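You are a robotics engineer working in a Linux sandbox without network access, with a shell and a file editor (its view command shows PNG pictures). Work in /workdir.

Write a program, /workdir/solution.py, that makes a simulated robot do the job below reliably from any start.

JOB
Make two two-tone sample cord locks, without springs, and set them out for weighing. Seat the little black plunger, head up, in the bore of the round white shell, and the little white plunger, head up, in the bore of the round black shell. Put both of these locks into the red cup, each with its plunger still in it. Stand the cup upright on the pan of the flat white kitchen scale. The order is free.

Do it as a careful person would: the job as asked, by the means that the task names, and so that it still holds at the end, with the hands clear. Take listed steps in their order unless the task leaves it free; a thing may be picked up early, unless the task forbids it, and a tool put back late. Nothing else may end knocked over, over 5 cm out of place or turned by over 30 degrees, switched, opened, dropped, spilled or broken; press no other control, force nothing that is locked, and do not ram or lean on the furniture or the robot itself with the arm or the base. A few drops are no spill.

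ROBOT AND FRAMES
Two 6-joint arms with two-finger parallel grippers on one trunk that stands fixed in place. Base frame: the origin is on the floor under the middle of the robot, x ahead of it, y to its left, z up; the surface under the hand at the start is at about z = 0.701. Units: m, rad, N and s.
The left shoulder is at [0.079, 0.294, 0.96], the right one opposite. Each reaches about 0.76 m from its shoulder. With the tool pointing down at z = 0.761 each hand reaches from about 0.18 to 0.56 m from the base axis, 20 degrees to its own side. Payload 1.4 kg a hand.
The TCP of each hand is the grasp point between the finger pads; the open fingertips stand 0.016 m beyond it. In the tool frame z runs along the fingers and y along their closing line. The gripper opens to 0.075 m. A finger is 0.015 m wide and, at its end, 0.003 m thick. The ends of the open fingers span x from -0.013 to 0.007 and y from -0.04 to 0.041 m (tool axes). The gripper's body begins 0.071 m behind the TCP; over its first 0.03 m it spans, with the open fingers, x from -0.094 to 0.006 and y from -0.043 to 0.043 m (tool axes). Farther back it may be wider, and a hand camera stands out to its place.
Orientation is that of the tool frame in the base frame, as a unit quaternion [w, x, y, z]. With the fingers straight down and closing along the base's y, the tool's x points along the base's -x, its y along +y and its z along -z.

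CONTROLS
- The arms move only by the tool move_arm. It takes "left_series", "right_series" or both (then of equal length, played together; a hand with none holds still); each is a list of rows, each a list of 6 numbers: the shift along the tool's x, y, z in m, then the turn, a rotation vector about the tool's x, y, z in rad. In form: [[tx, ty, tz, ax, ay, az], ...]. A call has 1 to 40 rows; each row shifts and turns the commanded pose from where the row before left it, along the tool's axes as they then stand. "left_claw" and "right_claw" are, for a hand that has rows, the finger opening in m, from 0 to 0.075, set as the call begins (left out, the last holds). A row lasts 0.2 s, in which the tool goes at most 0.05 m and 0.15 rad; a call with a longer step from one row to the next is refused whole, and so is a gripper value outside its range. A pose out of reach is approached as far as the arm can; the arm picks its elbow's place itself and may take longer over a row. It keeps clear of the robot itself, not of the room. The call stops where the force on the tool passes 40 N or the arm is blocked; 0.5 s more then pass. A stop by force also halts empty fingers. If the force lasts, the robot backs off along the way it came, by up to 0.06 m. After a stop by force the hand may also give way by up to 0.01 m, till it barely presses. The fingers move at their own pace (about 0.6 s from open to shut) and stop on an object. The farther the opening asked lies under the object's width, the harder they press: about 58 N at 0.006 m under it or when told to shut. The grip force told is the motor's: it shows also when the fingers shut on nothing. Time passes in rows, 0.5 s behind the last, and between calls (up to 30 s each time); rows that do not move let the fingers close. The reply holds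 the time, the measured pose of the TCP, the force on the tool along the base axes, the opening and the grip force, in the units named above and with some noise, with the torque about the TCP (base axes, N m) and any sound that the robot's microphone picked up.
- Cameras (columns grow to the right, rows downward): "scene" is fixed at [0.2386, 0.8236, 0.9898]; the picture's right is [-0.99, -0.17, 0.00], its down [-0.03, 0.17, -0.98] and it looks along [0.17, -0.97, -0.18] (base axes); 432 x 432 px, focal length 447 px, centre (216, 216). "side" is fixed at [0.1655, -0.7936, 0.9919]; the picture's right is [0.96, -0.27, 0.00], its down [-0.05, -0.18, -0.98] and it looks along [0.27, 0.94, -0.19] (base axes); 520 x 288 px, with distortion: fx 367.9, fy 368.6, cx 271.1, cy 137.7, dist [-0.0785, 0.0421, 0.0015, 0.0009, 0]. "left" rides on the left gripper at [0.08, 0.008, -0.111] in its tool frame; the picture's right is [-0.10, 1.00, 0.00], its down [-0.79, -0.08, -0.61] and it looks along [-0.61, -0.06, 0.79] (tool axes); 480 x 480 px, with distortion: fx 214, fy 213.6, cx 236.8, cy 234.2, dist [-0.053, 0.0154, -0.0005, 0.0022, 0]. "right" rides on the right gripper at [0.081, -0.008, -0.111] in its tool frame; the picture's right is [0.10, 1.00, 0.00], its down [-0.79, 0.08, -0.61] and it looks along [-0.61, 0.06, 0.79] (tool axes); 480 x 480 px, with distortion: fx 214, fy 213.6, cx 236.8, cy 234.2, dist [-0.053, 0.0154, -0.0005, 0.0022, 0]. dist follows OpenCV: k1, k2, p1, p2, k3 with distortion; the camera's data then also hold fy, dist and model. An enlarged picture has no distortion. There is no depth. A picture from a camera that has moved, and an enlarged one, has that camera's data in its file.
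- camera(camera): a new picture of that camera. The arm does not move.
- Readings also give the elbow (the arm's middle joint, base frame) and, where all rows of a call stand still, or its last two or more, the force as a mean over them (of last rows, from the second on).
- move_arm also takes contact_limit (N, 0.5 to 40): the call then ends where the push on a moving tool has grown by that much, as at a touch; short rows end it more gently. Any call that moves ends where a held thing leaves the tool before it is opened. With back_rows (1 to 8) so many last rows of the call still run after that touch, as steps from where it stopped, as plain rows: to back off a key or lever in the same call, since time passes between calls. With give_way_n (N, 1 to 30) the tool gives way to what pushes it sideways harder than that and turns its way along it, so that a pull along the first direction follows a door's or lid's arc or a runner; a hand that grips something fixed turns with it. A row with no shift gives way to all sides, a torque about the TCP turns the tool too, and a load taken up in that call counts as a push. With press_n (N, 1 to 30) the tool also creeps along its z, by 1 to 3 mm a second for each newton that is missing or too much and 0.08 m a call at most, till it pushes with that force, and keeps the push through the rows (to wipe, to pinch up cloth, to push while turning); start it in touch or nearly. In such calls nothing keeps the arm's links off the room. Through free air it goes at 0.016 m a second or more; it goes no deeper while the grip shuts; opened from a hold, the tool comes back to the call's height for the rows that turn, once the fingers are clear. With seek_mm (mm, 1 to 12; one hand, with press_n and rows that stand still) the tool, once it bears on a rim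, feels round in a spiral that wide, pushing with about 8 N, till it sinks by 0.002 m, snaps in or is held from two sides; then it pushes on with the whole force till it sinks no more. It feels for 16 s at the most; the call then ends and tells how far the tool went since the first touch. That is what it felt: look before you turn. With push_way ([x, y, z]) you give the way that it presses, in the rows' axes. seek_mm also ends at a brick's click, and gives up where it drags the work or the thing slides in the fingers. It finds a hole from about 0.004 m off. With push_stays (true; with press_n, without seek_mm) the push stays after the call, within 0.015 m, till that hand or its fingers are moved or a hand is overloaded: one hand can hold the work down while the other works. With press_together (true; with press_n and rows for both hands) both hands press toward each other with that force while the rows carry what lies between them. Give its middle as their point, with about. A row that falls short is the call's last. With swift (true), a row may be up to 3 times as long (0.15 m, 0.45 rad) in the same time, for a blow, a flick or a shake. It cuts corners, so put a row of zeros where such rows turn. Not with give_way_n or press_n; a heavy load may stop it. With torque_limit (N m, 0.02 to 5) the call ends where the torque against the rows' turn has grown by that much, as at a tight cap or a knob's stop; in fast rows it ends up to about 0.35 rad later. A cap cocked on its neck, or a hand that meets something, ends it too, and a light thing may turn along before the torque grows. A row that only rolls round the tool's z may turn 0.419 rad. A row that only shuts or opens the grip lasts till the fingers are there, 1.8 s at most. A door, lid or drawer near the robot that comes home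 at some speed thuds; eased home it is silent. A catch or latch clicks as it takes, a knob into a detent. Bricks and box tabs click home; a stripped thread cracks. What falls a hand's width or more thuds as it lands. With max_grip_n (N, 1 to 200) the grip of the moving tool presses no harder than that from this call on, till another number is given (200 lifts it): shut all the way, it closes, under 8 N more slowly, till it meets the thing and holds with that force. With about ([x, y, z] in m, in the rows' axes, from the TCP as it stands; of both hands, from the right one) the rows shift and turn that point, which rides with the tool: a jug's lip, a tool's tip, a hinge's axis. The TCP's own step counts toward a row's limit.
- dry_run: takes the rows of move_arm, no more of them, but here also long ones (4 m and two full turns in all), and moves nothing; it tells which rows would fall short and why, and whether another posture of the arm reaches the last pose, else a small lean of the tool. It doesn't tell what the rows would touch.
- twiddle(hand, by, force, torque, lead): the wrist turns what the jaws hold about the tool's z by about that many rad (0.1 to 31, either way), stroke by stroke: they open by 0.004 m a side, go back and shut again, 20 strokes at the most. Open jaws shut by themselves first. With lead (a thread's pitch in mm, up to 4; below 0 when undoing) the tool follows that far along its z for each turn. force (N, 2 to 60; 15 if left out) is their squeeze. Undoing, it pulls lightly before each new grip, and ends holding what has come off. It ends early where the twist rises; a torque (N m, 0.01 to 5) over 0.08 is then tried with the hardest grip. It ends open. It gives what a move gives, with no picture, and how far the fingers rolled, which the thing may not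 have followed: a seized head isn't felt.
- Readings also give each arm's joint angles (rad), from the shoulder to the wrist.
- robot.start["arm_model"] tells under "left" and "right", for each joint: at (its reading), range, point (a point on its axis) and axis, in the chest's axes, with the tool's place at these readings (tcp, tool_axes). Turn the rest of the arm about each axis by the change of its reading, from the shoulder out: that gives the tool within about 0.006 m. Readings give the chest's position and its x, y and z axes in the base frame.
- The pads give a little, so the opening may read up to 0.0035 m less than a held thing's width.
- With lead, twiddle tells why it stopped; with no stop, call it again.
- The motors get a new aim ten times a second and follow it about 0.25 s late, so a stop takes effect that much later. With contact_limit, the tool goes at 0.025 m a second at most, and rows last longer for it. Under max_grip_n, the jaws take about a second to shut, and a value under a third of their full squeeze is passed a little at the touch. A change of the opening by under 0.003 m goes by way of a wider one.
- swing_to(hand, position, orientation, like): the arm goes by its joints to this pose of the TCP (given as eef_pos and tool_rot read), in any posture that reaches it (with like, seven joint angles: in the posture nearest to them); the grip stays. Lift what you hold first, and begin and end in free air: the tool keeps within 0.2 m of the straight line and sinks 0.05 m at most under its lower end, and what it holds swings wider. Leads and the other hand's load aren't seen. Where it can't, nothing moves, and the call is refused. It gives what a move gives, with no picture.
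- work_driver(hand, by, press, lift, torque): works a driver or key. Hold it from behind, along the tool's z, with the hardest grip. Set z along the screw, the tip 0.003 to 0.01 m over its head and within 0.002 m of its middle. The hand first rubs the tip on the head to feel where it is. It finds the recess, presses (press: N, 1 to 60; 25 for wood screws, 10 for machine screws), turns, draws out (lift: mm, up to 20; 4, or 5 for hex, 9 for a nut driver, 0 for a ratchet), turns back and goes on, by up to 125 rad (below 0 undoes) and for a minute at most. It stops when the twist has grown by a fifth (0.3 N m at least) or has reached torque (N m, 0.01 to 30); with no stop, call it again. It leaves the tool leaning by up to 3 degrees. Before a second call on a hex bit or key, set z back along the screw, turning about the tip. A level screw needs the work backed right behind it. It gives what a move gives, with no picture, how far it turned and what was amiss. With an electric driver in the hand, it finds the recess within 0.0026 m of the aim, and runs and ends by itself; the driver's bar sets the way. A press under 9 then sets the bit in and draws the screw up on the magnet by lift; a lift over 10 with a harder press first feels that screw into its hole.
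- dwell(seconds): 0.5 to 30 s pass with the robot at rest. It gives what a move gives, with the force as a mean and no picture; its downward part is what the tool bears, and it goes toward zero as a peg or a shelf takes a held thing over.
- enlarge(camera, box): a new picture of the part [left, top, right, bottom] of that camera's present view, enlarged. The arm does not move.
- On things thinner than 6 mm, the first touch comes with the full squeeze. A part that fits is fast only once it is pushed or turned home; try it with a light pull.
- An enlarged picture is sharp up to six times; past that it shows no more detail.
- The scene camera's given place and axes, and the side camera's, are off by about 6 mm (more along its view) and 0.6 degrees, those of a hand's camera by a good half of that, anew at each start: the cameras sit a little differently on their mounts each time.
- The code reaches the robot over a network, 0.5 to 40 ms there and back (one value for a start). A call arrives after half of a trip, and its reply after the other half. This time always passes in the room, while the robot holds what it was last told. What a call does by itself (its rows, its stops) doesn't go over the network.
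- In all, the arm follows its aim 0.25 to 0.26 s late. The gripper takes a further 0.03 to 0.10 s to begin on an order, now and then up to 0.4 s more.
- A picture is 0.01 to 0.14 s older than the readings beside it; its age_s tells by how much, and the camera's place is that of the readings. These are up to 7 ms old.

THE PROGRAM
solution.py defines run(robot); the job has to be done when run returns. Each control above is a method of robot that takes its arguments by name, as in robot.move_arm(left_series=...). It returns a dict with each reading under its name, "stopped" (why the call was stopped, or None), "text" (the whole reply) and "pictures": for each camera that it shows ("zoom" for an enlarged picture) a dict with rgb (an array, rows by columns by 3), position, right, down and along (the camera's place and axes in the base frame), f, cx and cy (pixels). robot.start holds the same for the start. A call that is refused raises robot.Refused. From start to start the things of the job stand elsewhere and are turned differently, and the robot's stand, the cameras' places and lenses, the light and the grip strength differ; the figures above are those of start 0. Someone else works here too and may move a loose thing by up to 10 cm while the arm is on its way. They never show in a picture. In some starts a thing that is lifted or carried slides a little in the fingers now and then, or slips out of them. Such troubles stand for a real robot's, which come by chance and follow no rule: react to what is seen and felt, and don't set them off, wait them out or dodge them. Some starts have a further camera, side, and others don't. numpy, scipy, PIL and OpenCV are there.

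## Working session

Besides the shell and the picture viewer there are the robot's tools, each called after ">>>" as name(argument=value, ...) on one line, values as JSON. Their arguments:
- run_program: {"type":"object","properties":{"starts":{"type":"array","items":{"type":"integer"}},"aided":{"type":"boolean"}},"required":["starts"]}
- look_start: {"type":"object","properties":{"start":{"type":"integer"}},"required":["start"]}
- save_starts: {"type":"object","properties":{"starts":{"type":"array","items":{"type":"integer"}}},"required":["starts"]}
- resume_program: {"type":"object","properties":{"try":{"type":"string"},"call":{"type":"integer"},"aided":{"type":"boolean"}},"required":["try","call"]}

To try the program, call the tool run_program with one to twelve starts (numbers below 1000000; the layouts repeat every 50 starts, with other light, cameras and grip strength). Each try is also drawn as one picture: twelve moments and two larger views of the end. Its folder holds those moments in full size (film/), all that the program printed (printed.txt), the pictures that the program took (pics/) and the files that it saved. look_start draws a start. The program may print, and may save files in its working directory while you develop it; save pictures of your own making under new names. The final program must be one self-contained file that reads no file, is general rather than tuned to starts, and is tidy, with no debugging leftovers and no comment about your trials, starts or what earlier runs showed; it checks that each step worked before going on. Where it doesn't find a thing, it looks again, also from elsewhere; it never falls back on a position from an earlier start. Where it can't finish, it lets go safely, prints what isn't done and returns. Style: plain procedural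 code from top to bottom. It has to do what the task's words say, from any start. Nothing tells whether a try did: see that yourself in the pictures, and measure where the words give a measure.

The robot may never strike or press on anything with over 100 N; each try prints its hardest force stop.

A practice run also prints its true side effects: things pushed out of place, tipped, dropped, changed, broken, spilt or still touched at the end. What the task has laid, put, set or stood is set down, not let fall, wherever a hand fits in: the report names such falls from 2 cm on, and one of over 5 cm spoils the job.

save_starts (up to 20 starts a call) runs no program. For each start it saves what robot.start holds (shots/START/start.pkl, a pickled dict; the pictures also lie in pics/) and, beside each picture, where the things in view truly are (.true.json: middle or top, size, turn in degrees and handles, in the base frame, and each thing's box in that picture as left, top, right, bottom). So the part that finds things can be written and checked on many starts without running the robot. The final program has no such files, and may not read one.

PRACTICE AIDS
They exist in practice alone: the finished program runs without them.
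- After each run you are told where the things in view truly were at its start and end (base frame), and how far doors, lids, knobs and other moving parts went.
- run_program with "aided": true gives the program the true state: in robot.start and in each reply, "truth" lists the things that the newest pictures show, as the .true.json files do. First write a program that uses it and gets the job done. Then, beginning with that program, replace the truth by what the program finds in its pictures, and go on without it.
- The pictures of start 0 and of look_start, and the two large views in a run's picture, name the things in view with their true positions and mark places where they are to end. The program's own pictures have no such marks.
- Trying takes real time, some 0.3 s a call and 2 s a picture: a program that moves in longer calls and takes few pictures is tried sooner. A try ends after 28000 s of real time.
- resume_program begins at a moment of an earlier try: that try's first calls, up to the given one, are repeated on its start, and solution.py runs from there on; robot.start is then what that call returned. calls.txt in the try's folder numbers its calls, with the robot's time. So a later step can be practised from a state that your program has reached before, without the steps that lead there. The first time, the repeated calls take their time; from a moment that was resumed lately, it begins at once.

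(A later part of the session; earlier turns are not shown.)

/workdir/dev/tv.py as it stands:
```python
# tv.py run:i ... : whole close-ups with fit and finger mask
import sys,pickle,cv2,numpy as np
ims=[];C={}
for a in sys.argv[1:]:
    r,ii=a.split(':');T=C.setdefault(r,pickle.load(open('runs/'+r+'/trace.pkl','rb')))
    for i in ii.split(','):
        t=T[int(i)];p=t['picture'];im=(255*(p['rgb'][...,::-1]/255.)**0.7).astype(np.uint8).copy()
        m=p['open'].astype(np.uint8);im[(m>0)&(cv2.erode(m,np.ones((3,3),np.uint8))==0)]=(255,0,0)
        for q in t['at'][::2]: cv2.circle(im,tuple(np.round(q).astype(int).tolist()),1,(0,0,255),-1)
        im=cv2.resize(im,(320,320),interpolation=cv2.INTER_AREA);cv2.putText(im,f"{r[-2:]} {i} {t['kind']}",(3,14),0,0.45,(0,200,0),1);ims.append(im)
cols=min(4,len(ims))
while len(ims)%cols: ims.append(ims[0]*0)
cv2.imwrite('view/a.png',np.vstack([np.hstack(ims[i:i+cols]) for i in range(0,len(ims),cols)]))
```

```bash
cd /workdir; cat dev/src/60_plan.py dev/src/65_search.py
```

```text
# ---------------------------------------------------------------- choosing stances and ways

# The hand as balls (x, y, z, radius) in the tool's frame; a finger's y counts from its pad.
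FINGER_BALLS = np.array([[0.0, 0.002, 0.01, 0.007], [-0.008, 0.003, -0.008, 0.014], [-0.005, 0.01, -0.03, 0.013],
                         [-0.035, 0.008, -0.033, 0.015], [-0.004, 0.018, -0.048, 0.013], [-0.04, 0.018, -0.05, 0.013],
                         [-0.08, 0.018, -0.052, 0.013]])
BODY_BALLS = np.array([[-0.008, 0.03, -0.08, 0.015], [-0.045, 0.03, -0.08, 0.015], [-0.08, 0.03, -0.08, 0.015],
                       [-0.03, 0.0, -0.135, 0.048], [0.05, 0.0, -0.13, 0.012], [0.094, 0.004, -0.127, 0.016]])
SIGHT_BALLS = np.array([[0.025, 0.0, -0.025, 0.008], [0.043, 0.0, -0.055, 0.008], [0.055, 0.0, -0.072, 0.006]])  # the camera's view of the tips
OPENING = 0.03
HOVER, HIGH = 0.04, 0.09  # heights from which the hand looks at a thing; the second clears all that stands on the table
BEAM_FRONT, BEAM_TOP = 0.158, 0.868  # the robot's own cross beam


def hand_balls(opening):
    half = np.vstack([FINGER_BALLS + [0, opening / 2, 0, 0], BODY_BALLS])
    return np.vstack([half, half * [1, -1, 1, 1]])


def held_balls(held):
    if held is None:
        return np.zeros((0, 4))
    if held["name"] != "cup":
        return np.array([[*held["middle"], BALL]])
    rings = [ring(held["middle"] - depth * held["axis"], held["axis"], radius, np.arange(0, 6.2, 0.52), held["middle"])[0]
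             for depth, radius in ((0.008, CUP - 0.008), (0.032, CUP - 0.011), (CUP_HEIGHT - 0.008, CUP - 0.014))]
    return np.column_stack([np.vstack(rings), np.full(36, 0.008)])


def obstacles(job, *skip):
    """What stands on the table, as upright cylinders (x, y, radius, height), but for the named things."""
    things = [job["bowls"], job["box"]]
    things += [[[*part["place"][:2], 0.011, 0.02]] for name, part in job["parts"].items() if name not in skip]
    if job["cup"] is not None and "cup" not in skip:
        things.append([[*job["cup"]["place"][:2], CUP + 0.002, CUP_HEIGHT]])
    if job["scale"] is not None and "scale" not in skip:
        for along in np.linspace(-0.07, 0.07, 4):
            things += [[[*(job["scale"]["middle"] + turn([0, 0, job["scale"]["yaw"]]) @ [along, across, 0])[:2], 0.045, SCALE_HEIGHT + 0.002]]
                       for across in (-0.045, 0.0, 0.045)]
    return np.vstack(things)


def clearance(place, axes, balls, things):
    """How far the hand is from the things and the table, and how far from the robot's beam."""
    middles, radii = place + balls[:, :3] @ axes.T, balls[:, 3]
    aside = np.linalg.norm(middles[:, None, :2] - things[:, :2], axis=2) - things[:, 2]
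    above = middles[:, 2:] - TABLE - things[:, 3]
    gaps = np.hypot(np.maximum(aside, 0), np.maximum(above, 0)) + np.minimum(np.maximum(aside, above), 0) - radii[:, None]
    table = (middles[:, 2] - TABLE - radii)[balls[:, 2] < -0.04].min()
    beam = np.hypot(np.maximum(middles[:, 0] - BEAM_FRONT, 0), np.maximum(middles[:, 2] - BEAM_TOP, 0)) - radii
    return min(gaps.min(initial=1.0), table), beam.min()


def bearing(arm, place):
    away = place - arm["points"][0]
    return np.arctan2(away[1], away[0])


def hovering(target, rise=HOVER):
    """The stance over a target from which the camera sees the target past the fingers."""
    return shifted(target, rise * UP + (0.026 - 0.4 * rise) * heading(target[3]))


def stance_cost(arm, target, things, rise=HIGH):
    """How awkward a stance is: near other things or the arm's limits, turned far from the arm's plane, or like one that failed."""
    place, axes = stance_pose(target)
    room, beam = clearance(place, axes, hand_balls(OPENING), things)
    if room < 0.004 or beam < 0.003 or clearance(place, axes, SIGHT_BALLS, things)[0] < 0:
        return np.inf
    q, above = inverse(arm, place, axes, margin=0.08), stance_pose(hovering(target, rise))
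    if q is None or inverse(arm, *above, q) is None or clearance(*above, hand_balls(OPENING), things[:0])[1] < 0.003:
        return np.inf
    crowded = 4 * max(0, 1 - room / 0.03) ** 2 + 4 * max(0, 1 - beam / 0.035) ** 2
    strained = 5 * max(0, 1.6 - q[2]) ** 2 + 3 * max(0, q[2] - 2.4) ** 2 + 0.4 * wrap(target[3] - bearing(arm, place)) ** 2
    return crowded + strained + sum(np.exp(-np.sum(((target - failed) / np.repeat([0.04, 0.4], 3)) ** 2)) for failed in arm["failed"])


def cheapest(choices):
    return min(choices, key=lambda choice: choice[0])


def yaws_at(arm, point):
    return bearing(arm, point) + np.arange(-1.8, 1.81, 0.15)


def best_of(arm, targets, things, rise=HIGH):
    """The least awkward of some stances, as (cost, stance)."""
    return cheapest((stance_cost(arm, target, things, rise), target) for target in targets)


def best_stance(arm, point, tilt, things, extra=lambda yaw: 0.0):
    """The least awkward stance with the fingertips at a point, given an extra cost for each yaw, as (cost, stance)."""
    choices = [(extra(yaw), np.r_[point, yaw, tilt, 0.0]) for yaw in yaws_at(arm, point)]
    return cheapest((cost if cost == np.inf else cost + stance_cost(arm, target, things), target) for cost, target in choices)


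def free_spot(job, arms, radius, near, *skip):
    """A place on the bare mat, away from other things, that these arms reach with ease."""
    things, places = obstacles(job, *skip), GRID[::5, ::5].reshape(-1, 2)
    mat = cv2.morphologyEx(np.uint8(job["bare"]), cv2.MORPH_CLOSE, disc(0.02))
    bare, inside = ((ndimage.distance_transform_edt(cells) * CELL)[::5, ::5].ravel() - radius for cells in (job["bare"], mat))
    gaps = (np.linalg.norm(places[:, None] - things[:, :2], axis=2) - things[:, 2] - 0.6 * things[:, 3]).min(axis=1) - radius
    cost = 100 * (inside < 0.02) + 4 * np.maximum(0, 1 - bare / 0.025) ** 2 + 4 * np.maximum(0, 1 - gaps / 0.05) ** 2
    cost += (np.maximum(0, 0.33 + 1.5 * radius - places[:, 0]) / 0.05) ** 2 + (np.linalg.norm(places - near[:2], axis=1) / 0.25) ** 2
    for arm in arms:
        cost += ((np.linalg.norm(places - arm["points"][0][:2], axis=1) - 0.35) / 0.1) ** 2
    return np.r_[places[cost.argmin()], TABLE]


def travel(job, arm, target, *skip):
    """Takes the hand to a stance by the lowest way that is clear; an empty hand goes high, and half open."""
    here, things = stance(arm), obstacles(job, *skip)
    balls = np.vstack([hand_balls(max(arm["opening"], OPENING * (not arm["held"]))), held_balls(arm["held"])])
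    needed = np.min([(0.028, 0.02), clearance(*stance_pose(here), balls, things), clearance(*stance_pose(target), balls, things)], axis=0) - 0.003
    lowest = 0.0 if arm["held"] or np.linalg.norm((target - here)[:3]) < 0.08 else 0.1
    for height in np.arange(lowest, 0.21, 0.02):
        ends = [np.r_[end[:2], max(end[2], TABLE + height), end[3:]] for end in (here, target)]
        middle = (ends[0] + ends[1]) / 2
        for via in ([], [np.r_[max(middle[0], 0.35), middle[1:]]]):
            path = glide(arm, [ends[0], *via, ends[1], target])
            if path is not None and all(np.all(clearance(*forward(arm, q)[:2], balls, things) >= needed) for q in path):
                return follow(job, arm, path, claw=OPENING)
    log(job, "NO WAY", here, target)
    return False


def swing(job, arm, target, **options):
    """Lifts the hand and takes it by its joints to a stance high over the table."""
    here = stance(arm)
    for out in (0.0, 0.04, 0.08):
        lift = glide(arm, [np.r_[here[:2] - out * heading(bearing(arm, here[:3]))[:2], max(here[2], TABLE + 0.17), here[3:]]])
        if lift is not None:
            break
    path = lift or [arm["q"]]
    return follow(job, arm, path + sweep(arm, path[-1], inverse(arm, *stance_pose(target))), **options)


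def park(job, arm):
    side = np.sign(arm["points"][0][1])
    if not arm["parked"]:
        arm["parked"] = swing(job, arm, np.array([0.3, 0.4 * side, 0.95, 0.3 * side, 0.0, 0.0]))


def take_turn(job, arm):
    """Gets the other arm out of the way."""
    for other in job["arms"]:
        if other is not arm:
            park(job, other)


# ---------------------------------------------------------------- searching

# Stances from which a hand looks over the table: x, y toward its own side, z, yaw toward its own side, tilt.
OUTLOOKS = [(0.33, 0.14, 0.91, 0.0, 0.0), (0.46, 0.15, 0.91, 0.0, 0.5)]
FURTHER_OUTLOOKS = [(0.4, 0.0, 0.86, -0.5, 0.1), (0.33, 0.22, 0.85, -1.2, 0.1), (0.5, 0.05, 0.88, -0.4, 0.45), (0.42, 0.3, 0.88, 0.2, 0.1)]


def blank_table():
    """What is known of the table before the first look."""
    return {"parts": {}, "cup": None, "scale": None, "bowls": np.zeros((0, 4)), "box": np.zeros((0, 4)), "bare": np.zeros(GRID.shape[:2], bool)}


def on_other_thing(job, place):
    things = obstacles(job, *job["parts"])
    return np.any(np.linalg.norm(things[:, :2] - place[:2], axis=1) < things[:, 2] - 0.012)


def note_obstacles(job, picture, near=False):
    """Notes the bowl, the box and the bare mat; what a near picture shows of them replaces what was known."""
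    job["bare"] |= bare_mat(picture)
    box = [[*place, 0.012, BOX_HEIGHT] for place in spot_box(picture)]
    if near and box:
        cells = tuple(np.round((job["box"][:, :2] - CORNER) / CELL).astype(int).T)
        job["box"] = job["box"][~(top_view(picture, 0.0)[1] & top_view(picture, BOX_HEIGHT)[1])[cells]]
    job["box"] = np.vstack([job["box"]] + box)
    score, middle, _ = spot_bowl(picture)
    if score > 0.4:
        others = job["bowls"][np.linalg.norm(job["bowls"][:, :2] - middle, axis=1) > 0.07 * near]
        job["bowls"] = np.vstack([others, [*middle, BOWL + 0.003, BOWL_HEIGHT]])
    log(job, " bowl ", score, job["bowls"][:, :2].tolist(), len(job["box"]))


def note_scale(job, picture, best=False):
    """Notes the scale if it shows or, with best, if it shows more clearly than before."""
    score, middle, yaw = spot_scale(picture)
    log(job, "  scale", score, middle, yaw)
    if score > (job["scale"]["score"] if best and job["scale"] else 0.25):
        job["scale"] = {"score": score, "middle": middle, "yaw": yaw}
    return score > 0.25


def note_cup(job, arm, picture, near=None):
    """Notes the cup if it shows, anywhere or near a place."""
    for guess in [guess for _, guess in spot_cups(picture) if near is None or np.linalg.norm(guess - near) < 0.16][:2]:
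        cup = measure_cup(job, arm, guess)
        log(job, "cup", guess * 1000, cup and (cup["place"] * 1000, cup["up"] * 57, round(cup["share"], 2)))
        if cup and abs(cup["place"][2] - guess[2]) < 0.04:
            job["cup"] = cup
            return True
    return False


def note_parts(job, arm, picture, wanted, near=None):
    """Looks for the wanted parts among the blobs of a wide picture, and returns those that it finds."""
    blobs = [(clearness, place) for tone in {tone for _, tone in wanted} for clearness, place in small_blobs(picture, tone)
             if clearness > 0.5 and not on_other_thing(job, place) and np.linalg.norm(place - picture["eye"]) < 0.5]
    if near is not None:
        blobs = [(clearness + 3 * (np.linalg.norm(place - near) < 0.04), place) for clearness, place in blobs if np.linalg.norm(place - near) < 0.16]
    found, tried = {}, []
    settled = lambda name: name in found and not lies(found[name])
    for _, place in sorted(blobs, key=lambda blob: -blob[0]):
        if len(tried) >= 5 + len(wanted) or all(settled(name) for name in wanted):
            break
        if any(np.linalg.norm(place - other) < 0.008 for other in tried) or any(np.linalg.norm(place - other) < 0.02 for other in job["doubted"]):
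            continue
        tried.append(place)
        part = examine(job, arm, place)
        log(job, "  blob", (place * 1000).round(), part and (part["kind"], part["tone"], (part["place"] * 1000).round(), round(float(part["share"]), 2), round(float(part["ratio"]), 2)))
        name = part and (part["kind"], part["tone"])
        if name in wanted and (name not in found or not (settled(name) or lies(part))):
            found[name] = part
    job["parts"].update(found)
    return found


def look_over(job, arm, outlook):
    side = np.sign(arm["points"][0][1])
    x, y, z, yaw, tilt = outlook
    take_turn(job, arm)
    swing(job, arm, np.array([x, y * side, z, yaw * side, tilt, 0.0]), claw=0.075)
    return wide_view(job, arm)


def sighting_misses(values, arms, sightings, names):
    """How badly the sightings agree with some offsets of the joints and places of the things, in units of their noise."""
    offsets, spots = values[:12].reshape(2, 6), values[12:].reshape(-1, 2)
    misses = [np.zeros(0)]
    for index, picture, name, thing in sightings:
        eye, axes = camera_pose(arms[index], picture["q"] + offsets[index])
        height = CUP_HEIGHT if name == "cup" else STANDS[name[0]]
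        miss, view = eye + axes @ thing["place"] - np.r_[spots[names.index(name)], TABLE + height], axes @ unit(thing["place"])
        misses.append((miss - 0.5 * view * (view @ miss)) / 0.003)
        if name == "cup":
            misses.append((axes @ thing["up"])[:2] / 0.017)
    return np.r_[values[:12] / 0.035, 2 * np.arcsinh(np.concatenate(misses) / 2)]  # a stray sighting counts for little


def calibrate(job, sightings):
    """Finds the offsets of the joints with which all that the hands saw stands level on the table, each thing in one place."""
    spots = {name: in_room(picture, thing["place"])[:2] for _, picture, name, thing in sightings}
    values = least_squares(sighting_misses, np.concatenate([np.zeros(12), *spots.values()]), x_scale=0.01, args=(job["arms"], sightings, list(spots))).x
    for arm, offset in zip(job["arms"], values[:12].reshape(2, 6)):
        arm.update(offset=offset, q=arm["q"] + offset, aim=arm["aim"] + offset)
    log(job, "CALIBRATED", values[:12] * 57, np.sqrt(np.mean(sighting_misses(values, job["arms"], sightings, list(spots))[12:] ** 2)), len(sightings))


def survey(job):
    """Looks over the whole table with both hands, and corrects their readings by what they see."""
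    views, sightings = [], []
    for index, arm in list(enumerate(job["arms"]))[::-1]:
        for outlook in OUTLOOKS:
            picture = look_over(job, arm, outlook)
            views.append((arm, picture))
            note_obstacles(job, picture)
            note_scale(job, picture, best=True)
            seen = {"cup": job["cup"]} if note_cup(job, arm, picture) else {}
            for name, thing in (seen | note_parts(job, arm, picture, PARTS)).items():
                if not lies(thing):
                    sightings.append((index, picture, name, thing | {"place": in_camera(picture, thing["place"]), "up": thing["up"] @ picture["axes"]}))
    sightings = [(index, picture, name, thing) for index, picture, name, thing in sightings
                 if name == "cup" or not on_other_thing(job, in_room(picture, thing["place"]))]
    sightings.sort(key=lambda sighting: sighting[3]["share"])
    calibrate(job, [sighting for sighting in sightings if sighting[3]["share"] > 0.62])
    job.update(blank_table())
    for arm, picture in views:
        picture["eye"], picture["axes"] = camera_pose(arm, picture["q"] + arm["offset"])
        note_obstacles(job, picture)
        note_scale(job, picture, best=True)
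    for _, picture, name, thing in sightings:
        thing.update(place=in_room(picture, thing["place"]), up=picture["axes"] @ thing["up"])
        if name == "cup":
            job["cup"] = thing
        elif not on_other_thing(job, thing["place"]):
            job["parts"][name] = thing


def search(job, name):
    """Looks for a part, the cup or the scale from one outlook after the other."""
    log(job, "SEARCH", name)
    for outlooks in (OUTLOOKS, FURTHER_OUTLOOKS):
        for arm in sorted(job["arms"], key=lambda arm: arm["parked"]):
            for outlook in outlooks:
                picture = look_over(job, arm, outlook)
                if name == "scale" and note_scale(job, picture) or name == "cup" and note_cup(job, arm, picture):
                    return True
                if name in PARTS and note_parts(job, arm, picture, [name]):
                    return True
    return False


def doubt(job, name):
    """Forgets a part, so that the next search looks elsewhere first."""
    job["doubted"].append(job["parts"].pop(name)["place"])


def known(job, name):
    """Whether a thing's place is known, after a search if need be."""
    thing = job["parts"].get(name) if name in PARTS else job[name]
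    if thing is not None and "lost" not in thing or search(job, name):
        return True
    doubted, job["doubted"] = job["doubted"], []
    return bool(doubted) and search(job, name)
```

```bash
cd /workdir; cat dev/src/75_cup.py dev/src/80_run.py; cat dev/mk.sh; cat dev/none.py
```

```text
# ---------------------------------------------------------------- filling and moving the cup

CUP_FLOOR = 0.002
CUP_SPOTS = ((0.012, 0.55), (-0.01, 0.21))  # how far beyond the cup's middle each lock goes, and the tilt that fits there
CUP_REACH = 0.046  # how deep under the rim the fingers can take a lock's middle
PINCH_DEPTH, PINCH_ROLL = 0.017, 0.16


def filling_stance(job, arm, name):
    """The stance in which a lock stands in the cup, across from the lock that is already there."""
    others = [spot for tone, spot in job["filled"].items() if tone != name[1]]
    ahead, tilt = CUP_SPOTS[len(others)]
    floor = np.r_[job["cup"]["place"][:2], TABLE + CUP_HEIGHT - CUP_REACH + GRIP_AT["shell"]]
    yaws = [yaw for yaw in yaws_at(arm, floor) if all(np.linalg.norm(ahead * heading(yaw) - spot) > 0.0215 for spot in others)]
    targets = [np.r_[floor + ahead * heading(yaw), yaw, tilt, 0.0] for yaw in yaws]
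    return best_of(arm, targets, obstacles(job, "cup", name)) if targets else (np.inf, None)


def find_cup(job, arm):
    """Finds the cup from near by, and tells how far it is from where it was thought to be."""
    before = job["cup"]["place"]
    job["cup"] = measure_cup(job, arm, before) or job["cup"] | {"lost": True}
    if "lost" in job["cup"] and not note_cup(job, arm, wide_view(job, arm), before):
        log(job, "NO CUP")
        return np.inf
    log(job, "  cup", job["cup"]["place"] * 1000, job["cup"]["up"] * 57, job["cup"]["share"])
    return np.linalg.norm((job["cup"]["place"] - before)[:2])


def put_in_cup(job, tone):
    """Lowers a lock into the cup as far as the fingers fit, and lets it go there."""
    name = ("shell", tone)
    ahead, tilt = CUP_SPOTS[len(job["filled"])]
    cost, arm, tilt = easiest(job, lambda arm, tilt: 0.5 * part_stance(job, arm, name, tilt)[0] + filling_stance(job, arm, name)[0], 0, [tilt])
    log(job, "FILL", tone, cost, arm["hand"], tilt)
    if cost > job["patience"] + 0.5:
        if min(filling_stance(job, arm, name)[0] for arm in job["arms"]) < job["patience"]:
            return shift_part(job, name, job["arms"])
        job["patience"] += 2
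        return clear_cup(job)
    if not pick_up(job, arm, name, tilt):
        return
    for _ in range(4):
        cost, target = filling_stance(job, arm, name) if known(job, "cup") and ready(job, arm) else (np.inf, None)
        if cost == np.inf or not travel(job, arm, shifted(target, (CUP_REACH + 0.03) * UP), name) or not still_held(job, arm):
            return
        if find_cup(job, arm) < 0.02:
            break
    else:
        return
    spot = ahead * heading(target[3])
    at = lambda depth: carrying(arm, target, job["cup"]["place"] + spot - depth * job["cup"]["up"], job["cup"]["up"])
    go(job, arm, at(-0.018), at(0.012), stride=0.015)
    if not still_held(job, arm) or find_cup(job, arm) > 0.01:
        return lift(job, arm, HOVER)
    go(job, arm, at(0.022), at(CUP_REACH), stride=0.008)
    log(job, "  depth", (1000 * (job["cup"]["place"] + spot - held_place(arm)) @ tool_axes(target[3])).round(1))
    truth(job, arm, "low")
    open_fingers(job, arm, WIDTH["shell"] + 0.005)
    lift(job, arm, CUP_HEIGHT + 0.015)
    truth(job, arm, "out")
    job["filled"][tone] = spot
    del job["parts"][name]


def peering_stance(job, arm, point):
    """A stance from which the hand's camera looks steeply down on a point."""
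    choices = []
    for slant in (0.0, 0.1, 0.2, 0.3):
        for spin in np.arange(-1.8, 1.81, 0.3):
            axes = tool_axes(bearing(arm, point), slant) @ turn([0, 0, spin])
            target = stance_of(point - axes @ (arm["eye"] + [0, 0, 0.24]), axes)
            choices.append((stance_cost(arm, target, obstacles(job), 0.0) + 20 * slant ** 2, target))
    return cheapest(choices)


def look_into_cup(job):
    """Notes which locks are in the cup, if a camera can get over it."""
    heads = lambda: job["cup"]["place"] - (CUP_HEIGHT - CUP_FLOOR - 2 * BALL_BELOW) * job["cup"]["up"]
    for _ in range(3):
        cost, arm, _ = easiest(job, lambda arm, _: peering_stance(job, arm, heads())[0], 0, [0.0])
        if cost == np.inf:
            return
        take_turn(job, arm)
        log(job, "PEER", cost, arm["hand"])
        travel(job, arm, peering_stance(job, arm, heads())[1])
        moved = find_cup(job, arm)
        if moved == np.inf:
            return
        if moved < 0.035:
            picture = close_up(job, arm, (heads() - camera_pose(arm)[0]) @ camera_pose(arm)[1], 110)
            trace("peer", picture, shell_outline(in_camera(picture, heads()), UP))
            truth(job, arm, "peer")
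            job["filled"] = locks_in_cup(picture, heads())
            pickle.dump((picture, heads(), job["cup"]["up"]), open("peer.pkl", "wb"))  # DBG
            return


def pan_middle(job):
    return job["scale"]["middle"] + 0.018 * heading(job["scale"]["yaw"])


def ground_under(job, place):
    """The height of the scale's top if a place is over the scale, else that of the table."""
    inside = job["scale"] and np.all(np.abs((place - job["scale"]["middle"]) @ turn([0, 0, job["scale"]["yaw"]]))[:2] < [SCALE_LENGTH / 2, SCALE_WIDTH / 2])
    return TABLE + SCALE_HEIGHT * bool(inside)


def pinch_stance(place, yaw, tilt, side):
    """The stance in which the fingers hold the side wall of a cup whose rim's middle is at a place."""
    wall = side * (CUP - PINCH_DEPTH * np.tan(PINCH_ROLL) - 0.001) * heading(yaw + np.pi / 2)
    return np.r_[place + wall + 0.008 * np.sin(tilt) * heading(yaw) - PINCH_DEPTH * UP, yaw, tilt, -side * PINCH_ROLL]


def plan_cup_move(job, spot, arms):
    """The arm and the two stances for taking the cup to a spot, as (cost, arm, first, second)."""
    things = [obstacles(job, "cup"), obstacles(job, "cup", "scale")]
    rims = [np.r_[place[:2], ground_under(job, place) + CUP_HEIGHT] for place in (job["cup"]["place"], spot)]
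    choices = []
    for arm in arms:
        for tilt in (0.3, 0.5, 0.65, 0.75, 0.85, 0.92):
            for side in (-1, 1):
                ends = [best_of(arm, [pinch_stance(rim, yaw, tilt, side) for yaw in yaws_at(arm, rim)[4:-4]], near, HOVER) for rim, near in zip(rims, things)]
                choices.append((ends[0][0] + ends[1][0] + 2 * tilt ** 2, arm, ends[0][1], ends[1][1]))
    return cheapest(choices)


def holds_cup(job, arm):
    """Whether the hand's camera sees red where the wall of the held cup should be."""
    picture, held = wide_view(job, arm), arm["held"]
    rings = [ring(held["middle"] - depth * held["axis"], held["axis"], CUP - 0.16 * depth, np.linspace(-0.5, 0.5, 9), arm["eye"] - held["middle"])[0]
             for depth in (0.012, 0.018, 0.024)]
    across, down = np.clip(np.round(pixels(picture, tool_to_camera(arm, np.vstack(rings)))).astype(int), 0, 479).T
    red = (shades(np.log(picture["rgb"][down, across] + 4.0))[2] > 0.4).mean()
    trace("holds %.2f" % red, picture, [(tool_to_camera(arm, points), points) for points in rings])
    log(job, "  holds", float(red))
    job["cup"]["place"] = held_place(arm)
    return red > 0.6


def pinch_cup(job, arm, target):
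    """Takes the cup by its side wall."""
    pinch = lambda: pinch_stance(job["cup"]["place"], *target[3:5], -np.sign(target[5]))
    if not travel(job, arm, hovering(target, HIGH)) or find_cup(job, arm) > 0.035:
        return False
    if not go(job, arm, shifted(pinch(), 0.06 * UP)) or find_cup(job, arm) > 0.012:
        return False
    go(job, arm, shifted(pinch(), 0.035 * UP), pinch(), stride=0.012)
    log(job, "  pinch miss", (1000 * (pinch() - stance(arm))[:3] @ tool_axes(target[3])).round(1))
    middle = job["cup"]["place"] + tool_axes(target[3])[:, 1] * ((stance(arm) - pinch())[:3] @ tool_axes(target[3])[:, 1])
    for opening in (0.0132, 0.0099, 0.0066, 0.0033):  # shut at once, the fingers would jolt the light cup
        stand_still(job, arm, 2, max_grip_n=GENTLE_GRIP, **{arm["hand"] + "_claw": opening})
    shut_fingers(job, arm, GRIP)
    log(job, "  pinched", arm["opening"] * 1000)
    place, axes = pose(arm)
    arm["held"] = {"name": "cup", "middle": (middle - place) @ axes, "axis": job["cup"]["up"] @ axes}
    truth(job, arm, "pinched")
    return True


def move_cup(job, spot, arms=None):
    """Stands the cup on a spot or, if it meets no ground there, back where it stood."""
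    cost, arm, first, second = plan_cup_move(job, spot, arms or job["arms"])
    log(job, "MOVE CUP", spot, cost, arm["hand"], first, second)
    if cost == np.inf:
        return
    if not (ready(job, arm) and pinch_cup(job, arm, first)):
        return arm["failed"].append(first)
    origin = job["cup"]["place"]
    lift(job, arm, 0.028 + max(0.0, ground_under(job, spot) - ground_under(job, origin)))
    truth(job, arm, "cup lifted")
    for target, place in ((second, spot), (first, origin)):
        if holds_cup(job, arm):
            travel(job, arm, carrying(arm, target, np.r_[place[:2], ground_under(job, place) + CUP_HEIGHT + 0.028]), "cup")
            truth(job, arm, "cup over")
        if not holds_cup(job, arm):
            arm["failed"].append(first)
            break
        if touch_down(job, arm):
            break
    truth(job, arm, "cup down %s" % (stance(arm)[:3] * 1000).round())
    job["cup"]["place"] = held_place(arm)
    open_fingers(job, arm, OPENING)
    truth(job, arm, "cup opened %s" % (stance(arm)[:3] * 1000).round())
    lift(job, arm, HOVER)
    truth(job, arm, "cup left %s" % (stance(arm)[:3] * 1000).round())
    go(job, arm, shifted(stance(arm), (HIGH - HOVER) * UP - 0.02 * heading(stance(arm)[3])))
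    truth(job, arm, "cup set")


def clear_cup(job):
    """Stands the cup where both hands reach it with ease."""
    move_cup(job, free_spot(job, job["arms"], CUP, job["cup"]["place"], "cup"))


def view_scale(job, arm):
    """Looks at the scale from high up, and tells whether the cup stands upright on its pan."""
    take_turn(job, arm)
    way = bearing(arm, pan_middle(job))
    views = [np.r_[pan_middle(job)[:2] - back * heading(way)[:2], TABLE + 0.19, way, tilt, 0.0] for back, tilt in ((0.1, 0.6), (0.16, 0.6), (0.22, 0.6))]
    view = next((view for view in views if inverse(arm, *stance_pose(view), margin=0.08) is not None), None)
    if view is None:
        return False
    swing(job, arm, view, claw=0.075)
    picture = wide_view(job, arm)
    note_obstacles(job, picture, near=True)
    seen = note_scale(job, picture)
    if not note_cup(job, arm, picture):
        return False
    off = (job["cup"]["place"] - CUP_HEIGHT * job["cup"]["up"] - pan_middle(job)) @ turn([0, 0, job["scale"]["yaw"]])
    log(job, "  OFF", seen, (off * 1000).round(), job["cup"]["up"] * 57)
    return np.abs(off[:2]).max() < 0.035 and off[2] > -0.011 and job["cup"]["up"][2] > 0.98


def cup_to_scale(job):
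    """Stands the cup on the scale's pan, and tells whether it is then seen to stand there."""
    def spot(arm):
        away = (pan_middle(job) - arm["points"][0]) * [1, 1, 0]
        return pan_middle(job) - unit(away) * np.clip(np.linalg.norm(away) - 0.6, 0.0, 0.02)

    cost, arm, _, second = cheapest(plan_cup_move(job, spot(arm), [arm]) for arm in job["arms"])
    log(job, "SCALE", cost, arm["hand"], second)
    if cost == np.inf:
        clear_cup(job)
        return False
    if view_scale(job, arm):
        return True
    move_cup(job, spot(arm), [arm])
    return view_scale(job, arm)


# ---------------------------------------------------------------- the job

def start_job(robot):
    job = {"robot": robot, "reply": robot.start, "arms": [make_arm(robot.start, hand) for hand in HANDS],
           **blank_table(),
           "doubted": [],  # places at which a part seemed to be, but couldn't be worked at
           "filled": {},  # the locks in the cup, by their shells' tones, and where in it they stand
           "stages": dict.fromkeys(OTHER, "apart"), "snapped": False, "weighed": False,
           "patience": 0}  # how awkward a stance may be before things are shifted to make it easier
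    for arm in job["arms"]:
        mount_camera(arm, robot.start["pictures"][arm["hand"]])
    return job


def at_hand(job, name):
    """Whether a part is found, and where a hand can get at it. The cup is moved if it stands in the way."""
    for _ in range(3):
        if not known(job, name):
            break
        if any(part_stance(job, arm, name, tilt)[0] < np.inf for tilt in TILTS for arm in job["arms"]):
            return True
        if np.linalg.norm((job["parts"][name]["place"] - job["cup"]["place"])[:2]) < 2 * CUP:
            clear_cup(job)
        else:
            doubt(job, name)
    return False


def make_lock(job, tone):
    """Takes the lock with the shell of this tone, step by step, from wherever it has got to into the cup."""
    shell, plunger = ("shell", tone), ("plunger", OTHER[tone])
    job.update(patience=2, snapped=False, pushes=0)
    for _ in range(20):
        if job["snapped"] or job["pushes"] == 2:
            job["stages"][tone] = "latched" if job["snapped"] else "pushed"
            job["parts"].pop(plunger, None)
        if not known(job, "cup"):
            return
        free_hands(job)
        if tone in job["filled"] or not at_hand(job, shell):
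            return
        if job["stages"][tone] == "apart" and not known(job, plunger):
            job["stages"][tone] = "entered"  # if it is nowhere else, it may have fallen into the bore
        if job["stages"][tone] == "entered":
            push_home(job, tone)
        elif job["stages"][tone] != "apart":
            put_in_cup(job, tone)
        elif not at_hand(job, plunger):
            return
        elif lies(job["parts"][plunger]):
            stand_plunger(job, plunger)
        else:
            enter_plunger(job, tone)


def do_job(job):
    survey(job)
    for _ in range(2):
        for tone in OTHER:
            make_lock(job, tone)
        free_hands(job)
        if known(job, "cup"):
            look_into_cup(job)
        if len(job["filled"]) == 2:
            break
    for _ in range(5):
        if not job["weighed"] and known(job, "cup") and known(job, "scale"):
            job["weighed"] = cup_to_scale(job)


def let_go(job):
    """Sets down what the hands still hold, and takes them out of the way."""
    for arm in job["arms"]:
        if arm["held"] and arm["held"]["name"] == "cup":
            spot = free_spot(job, [arm], CUP, held_place(arm), "cup")
            travel(job, arm, carrying(arm, stance(arm), spot + (CUP_HEIGHT + 0.028) * UP), "cup")
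            touch_down(job, arm)
            open_fingers(job, arm, OPENING)
    free_hands(job)
    for arm in job["arms"]:
        park(job, arm)


def run(robot):
    job = start_job(robot)
    try:
        do_job(job)
    except robot.Refused as refusal:
        print("The robot refused a move:", refusal)
    except TimeoutError: print("CAP"); return  # DBG
    finally: dump()  # DBG
    let_go(job)
    for tone in OTHER:
        if job["stages"][tone] != "latched":
            print(f"Not done: the {OTHER[tone]} plunger was not heard to latch in the {tone} shell.")
        if tone not in job["filled"]:
            print(f"Not done: the lock with the {tone} shell is not seen in the cup.")
    if not job["weighed"]:
        print("Not done: the cup is not seen to stand on the scale's pan.")
#!/bin/sh
# mk.sh experiment-files : builds solution.py from the sources and an experiment
cd /workdir && cat dev/src/[1-8]*.py "$@" > solution.py && python3 -c "import ast;ast.parse(open('solution.py').read())"
```

```bash
cd /workdir; python3 dev/tv.py 054_start46:49,50,51,52,53,66; cat dev/src/55_measure.py
```

```text
# ---------------------------------------------------------------- measuring things from near by

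def samples(picture, at):
    """Brightness at those of these pixels that are in sight."""
    at = at[in_sight(picture, at)]
    return ndimage.map_coordinates(edge_channels(picture)[..., 0], at.T[::-1], order=1) if len(at) else np.zeros(1)


def tone_of(picture, part):
    """Whether a part is black or white, against the ground round it."""
    middle, axis = in_camera(picture, part["place"]), part["up"] @ picture["axes"]
    ground = np.median(samples(picture, pixels(picture, ring(middle, unit(middle), 0.016, np.arange(0, 6.28, 0.1), axis)[0])))
    radius, reach = (0.8 * BALL, 2.2) if part["kind"] == "shell" else (0.003, np.pi)
    own = np.percentile(samples(picture, pixels(picture, ring(middle, unit(middle), radius, np.linspace(-reach, reach, 40), -axis)[0])), 65)
    part["ratio"] = own / ground  # DBG
    return "black" if own < 0.5 * ground else "white"


def measure_shell(picture, guess, reach, bare):
    """A shell near a guess: its middle and, of a bare one, its axis."""
    axis = UP @ picture["axes"]
    middle, share = find_outline(picture, lambda place: shell_outline(place, axis), in_camera(picture, guess), reach)
    if share < 0.55:
        trace("no shell %.2f" % share, picture, shell_outline(middle, axis))
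        return None
    if bare:
        outline = lambda v: shell_outline(v[:3], leaned(axis, v[3:]), True)
        values, share = fit_outline(picture, outline, np.r_[middle, 0, 0], [0.01] * 3 + [0.07] * 2)
        middle, axis = values[:3], leaned(axis, values[3:])
    trace("shell %.2f" % share, picture, shell_outline(middle, axis, bare))
    return {"kind": "shell", "place": in_room(picture, middle), "up": picture["axes"] @ axis, "share": share}


def fit_plunger(picture, guess, reach, up=UP):
    """The plunger that fits best near a guess, standing or with its head another known way: its middle and its axis."""
    axis = up @ picture["axes"]
    middle, _ = find_outline(picture, lambda place: plunger_outline(place, axis, True), in_camera(picture, guess), reach, (1.0, 0.94, 1.06))
    outline = lambda v: plunger_outline(v[:3], leaned(axis, v[3:]), True)
    fits = [fit_outline(picture, outline, np.r_[middle * size, 0, 0], [0.01] * 3 + [0.07] * 2, (3, 2, 2, 2)) for size in (1.0, 0.96, 1.04)]
    values, share = max(fits, key=lambda fit: fit[1])
    trace("plunger %.2f" % share, picture, outline(values))
    return {"kind": "plunger", "place": in_room(picture, values[:3]), "up": picture["axes"] @ leaned(axis, values[3:]), "share": share}


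def fit_lying(picture, guess, reach):
    """The lying plunger that fits best near a guess: its middle and its axis, which may point to either end."""
    middle, starts = in_camera(picture, guess), []
    outline = lambda v: lying_outline(v[:3], heading(v[3]) @ picture["axes"])
    for yaw in np.arange(12) * np.pi / 12:
        shift = best_shifts(picture, outline(np.r_[middle, yaw]), int(reach * picture["f"] / middle[2]), 1)[0]
        starts.append(np.r_[ray(picture, pixels(picture, middle) + shift) * middle[2], yaw])
    starts.sort(key=lambda start: -agreement(picture, outline(start)))
    fits = [fit_outline(picture, outline, start * [size, size, size, 1], [0.01] * 3 + [0.15]) for start in starts[:4] for size in (1.0, 0.95, 1.05)]
    values, share = max(fits, key=lambda fit: fit[1])
    trace("lying %.2f" % share, picture, outline(values))
    return {"kind": "plunger", "place": in_room(picture, values[:3]), "up": heading(values[3]), "share": share}


def measure_plunger(picture, guess, reach):
    """A plunger near a guess, standing or lying, or None."""
    standing = fit_plunger(picture, guess, reach)
    if standing["share"] < 0.62:
        lying = fit_lying(picture, guess, reach)
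        if lying["share"] > 0.58:
            standing = max(standing, fit_plunger(picture, lying["place"], 0.003), key=lambda fit: fit["share"])
            if lying["share"] > standing["share"] + 0.2:
                return lying
    return standing if standing["share"] > 0.5 else None


def lies(part):
    return part["up"][2] < 0.5


def pin_support(picture, middle, axis):
    """How clearly a pin sticks out of a lying plunger's barrel along an axis, seen from the side."""
    across = unit(np.cross(axis, middle))
    corners = [middle + (BARREL / 2 + out) * axis + side * PIN * across for out, side in ((0.0004, 1), (0.0021, 1), (0.0021, -1), (0.0004, -1))]
    return sum(edge_support(picture, np.linspace(start, end, 12), True) for start, end in zip(corners, corners[1:]))


def head_shows(picture, shell):
    """Whether a plunger's head shows level over a shell's bore."""
    outline = lambda shift: face_outline(in_camera(picture, shell["place"] + shift), UP @ picture["axes"])
    likeliest = max(np.arange(0.008, 0.0195, 0.0003), key=lambda height: agreement(picture, outline(height * UP)))
    fits = [fit_outline(picture, outline, height * UP, [0.0002, 0.0002, 0.002], (4, 3, 2)) for height in (likeliest, 0.0096, 0.0146)]
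    log(JOB[0], "  head", [(round(1000 * fit[0][2], 1), round(float(fit[1]), 2)) for fit in fits])
    return max(share for _, share in fits) > 0.37


CLEAR = 0.002  # by how much edge the heading of a cord hole has to beat the next best


def hole_lines(kind):
    """The lines round one end of a part's cord hole, which runs along x, and how far each may face away and still show."""
    if kind == "shell":
        y, z = HOLE * np.cos(np.linspace(0, 2 * np.pi, 48)), HOLE_AT + HOLE * np.sin(np.linspace(0, 2 * np.pi, 48))
        return [(np.column_stack([np.sqrt(BALL ** 2 - y ** 2 - z ** 2), y, z]), 0.15)]
    arch, jamb = np.linspace(0, np.pi, 24), np.linspace(-0.0026, 0.0018, 10, endpoint=False)
    y, z = 0.0031 * np.r_[np.ones(10), np.cos(arch), -np.ones(10)], np.r_[jamb, 0.0018 + 0.0038 * np.sin(arch), jamb[::-1]]
    barb = np.array([[0.0044, 0.0015, -0.0044], [0.0059, 0.0015, -0.0044], [0.0059, -0.0015, -0.0044], [0.0044, -0.0015, -0.0044]])
    return [(np.column_stack([np.sqrt(PEG ** 2 - y ** 2), y, z]), 0.0), (np.linspace(barb[:-1], barb[1:], 8, axis=1).reshape(-1, 3), 0.3)]


def edge_support(picture, line, shown):
    """Along how many pixels of a line's shown points an edge runs, less a share of those where none does."""
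    at = pixels(picture, line)
    steps = np.gradient(at, axis=0)
    seen = shown & in_sight(picture, at)
    across, down = np.round(at[seen]).astype(int).T
    lengths = np.linalg.norm(steps[seen], axis=1)
    normals = steps[seen][:, ::-1] * [1, -1] / lengths[:, None]
    return ((picture_field(picture)[down, across] * np.column_stack(doubled(normals))).sum(axis=1) - 0.37) @ lengths


def measure_hole(picture, kind, middle, axis):
    """How clearly a part's cord hole shows, and its heading."""
    limb, yaws, scores = shell_outline(middle, axis)[0][0], np.radians(np.arange(0, 360, 3)), []
    for yaw in yaws:
        across = unit(np.cross(axis, heading(yaw) @ picture["axes"]))
        frame, score = np.array([np.cross(across, axis), across, axis]), 0.0
        for line, slack in hole_lines(kind):
            outward = line * [1, 1, kind == "shell"]
            score += edge_support(picture, middle + line @ frame, outward @ frame @ unit(middle) < slack * np.linalg.norm(outward, axis=1))
        if kind == "shell":  # the hole cuts a piece out of the limb
            x, y, z = frame @ (limb - middle).T
            score -= edge_support(picture, limb, (x > 0) & (np.hypot(y, z - HOLE_AT) < HOLE))
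        scores.append(score * middle[2] / picture["f"])
    scores = np.reshape(scores, (2, -1)).sum(axis=0)
    yaw = yaws[scores.argmax()]
    return scores.max() - scores[np.abs(half_wrap(yaws[:len(scores)] - yaw)) > 0.3].max(), yaw


def colourless(picture, middle):
    """Whether the thing at this place is black, grey or white."""
    at = pixels(picture, ring(middle, unit(middle), 0.003, np.arange(0, 6.28, 0.2), UP)[0])
    across, down = np.clip(np.round(at).astype(int), 0, 479).T
    _, warmth, redness = np.median(shades(np.log(picture["rgb"][down, across] + 8.0)), axis=1)
    return abs(warmth) < 0.27 and abs(redness) < 0.2


def look_at(job, arm, place):
    eye, axes = camera_pose(arm)
    return hide_held(arm, close_up(job, arm, (place - eye) @ axes))


def examine(job, arm, place):
    """Takes a close look at a blob, and tells which part it is."""
    picture = look_at(job, arm, place)
    part = measure_shell(picture, place, 0.007, False) or measure_plunger(picture, place, 0.005)
    if part is None or abs(part["place"][2] - place[2]) > 0.025 or not colourless(picture, in_camera(picture, part["place"])):
        return None
    near = np.linalg.norm(part["place"] - picture["eye"]) < 0.28
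    return part | {"tone": tone_of(picture, part), "near": arm["hand"] if near else None, "clearness": 0.0, "hole": 0.0}


def look_again(job, arm, part, reach=0.006):
    """Measures a part anew where it was just seen, and the heading of its cord hole where that shows. Tells whether it is as it was."""
    picture, lay = look_at(job, arm, part["place"]), lies(part)
    facing = unit(picture["eye"] - part["place"]) @ part["up"]
    if part["kind"] == "shell":
        found = measure_shell(picture, part["place"], reach, job["stages"][part["tone"]] == "apart")
    elif lay and abs(facing) > 0.75:
        found = fit_plunger(picture, part["place"], reach, np.sign(facing) * part["up"]) | {"up": part["up"]}
    else:
        found = measure_plunger(picture, part["place"], reach)
    if found is None or found["share"] < 0.42:
        return False
    if lies(found):
        found["clearness"] = 0.0
    else:
        clearness, hole = measure_hole(picture, part["kind"], in_camera(picture, found["place"]), found["up"] @ picture["axes"])
        log(job, "    hole", part["kind"], round(1000 * clearness, 1), round(57.3 * hole), "rel", round(57.3 * half_wrap(hole - stance(arm)[3])))
        if clearness > min(CLEAR, part["clearness"]):
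            found.update(clearness=clearness, hole=hole)
    part.update(found)
    return lies(part) == lay


def measure_held(job, arm):
    """Measures anew where a held part sits between the fingers and, of a plunger, how it leans."""
    held = arm["held"]
    picture = close_up(job, arm, tool_to_camera(arm, held["middle"]))
    shape = plunger_outline if held["name"][0] == "plunger" else shell_outline
    axis = lambda lean: turn([0, lean, 0]) @ held["axis"]
    outline = lambda v: shape(tool_to_camera(arm, v[:3]), axis(v[3]) @ arm["eye_axes"])
    guess, fits = tool_to_camera(arm, held["middle"]), []
    for shift in [np.zeros(2)] + best_shifts(picture, outline(np.r_[held["middle"], 0.0]), 40, 3):
        start = arm["eye"] + arm["eye_axes"] @ ray(picture, pixels(picture, guess) + shift) * guess[2]
        fits.append(fit_outline(picture, outline, np.r_[start, 0.0], [0.001, 0.001, 0.001, 0.07], (5, 4, 3, 2, 2)))
    values, share = max(fits, key=lambda fit: fit[1] - 20 * np.linalg.norm(fit[0][:3] - held["middle"]))
    trace("held %.2f" % share, picture, outline(values))
    log(job, "  held", held["middle"] * 1000, values * [1000, 1000, 1000, 57], share)
    if share < 0.55:
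        return False
    held.update(middle=values[:3], axis=axis(values[3]) if abs(values[3]) > 0.09 else held["axis"])
    return True


def measure_cup(job, arm, guess):
    """The middle of the cup's rim and its axis, or None."""
    eye, axes = camera_pose(arm)
    middle, axis = (guess - eye) @ axes, UP @ axes
    if unit(middle) @ axis > -0.15:  # seen edge-on, any straight edge would pass for the rim
        return None
    size = int(np.clip(3.2 * CUP * arm["lens"]["f"] * np.linalg.norm(middle) / middle[2] ** 2, 80, 400))
    picture = hide_held(arm, close_up(job, arm, middle, size))
    rim = lambda place, axis: [ring(place, axis, CUP, np.linspace(0, 2 * np.pi, 200, endpoint=False), -place)]
    middle, _ = find_outline(picture, lambda place: rim(place, axis), middle, 0.012, (1.0, 0.96, 1.04, 0.92, 1.08))
    outline = lambda v: rim(v[:3], leaned(axis, v[3:]))
    values, share = fit_outline(picture, outline, np.r_[middle, 0, 0], [0.01] * 3 + [0.05] * 2, (14, 10, 6, 4, 3, 2))
    trace("cup %.2f" % share, picture, outline(values))
    return {"place": in_room(picture, values[:3]), "up": axes @ leaned(axis, values[3:]), "share": share} if share > 0.58 else None


def locks_in_cup(picture, middle):
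    """The locks that show round a point over the cup's floor, by their shells' tones, and their places from that point.

    An upright lock shows by its head against its shell, one on its side by its shell against the floor."""
    spots = 0.0005 * np.mgrid[-56:57, -56:57, :1].reshape(3, -1).T
    spots = spots[np.linalg.norm(spots, axis=1) < 0.028]
    green = np.log(cv2.GaussianBlur(picture["rgb"][..., 1].astype(np.float32), (0, 0), 1.5) + 5)
    ways = np.array([heading(angle) for angle in np.arange(16) * np.pi / 8])
    at = lambda radius: pixels(picture, in_camera(picture, middle + spots[:, None] + radius * ways))
    head, shell, floor = (ndimage.map_coordinates(green, at(radius).T[::-1], order=1, mode="nearest") for radius in (0.0036, 0.0066, 0.0108))
    locks = {}
    for tone, contrast, least in (("black", head - shell, 0.5), ("white", shell - head, 0.2), ("black", floor - shell, 0.45), ("white", shell - floor, 0.2)):
        score = np.percentile(contrast, 25, axis=0)
        for other in locks.values():
            score[np.linalg.norm(spots - other, axis=1) < 0.0135] = 0
        log(JOB[0], "  in cup", tone, float(score.max()), spots[score.argmax()] * 1000)
        if score.max() > least:
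            locks.setdefault(tone, spots[score.argmax()])
    return locks
```

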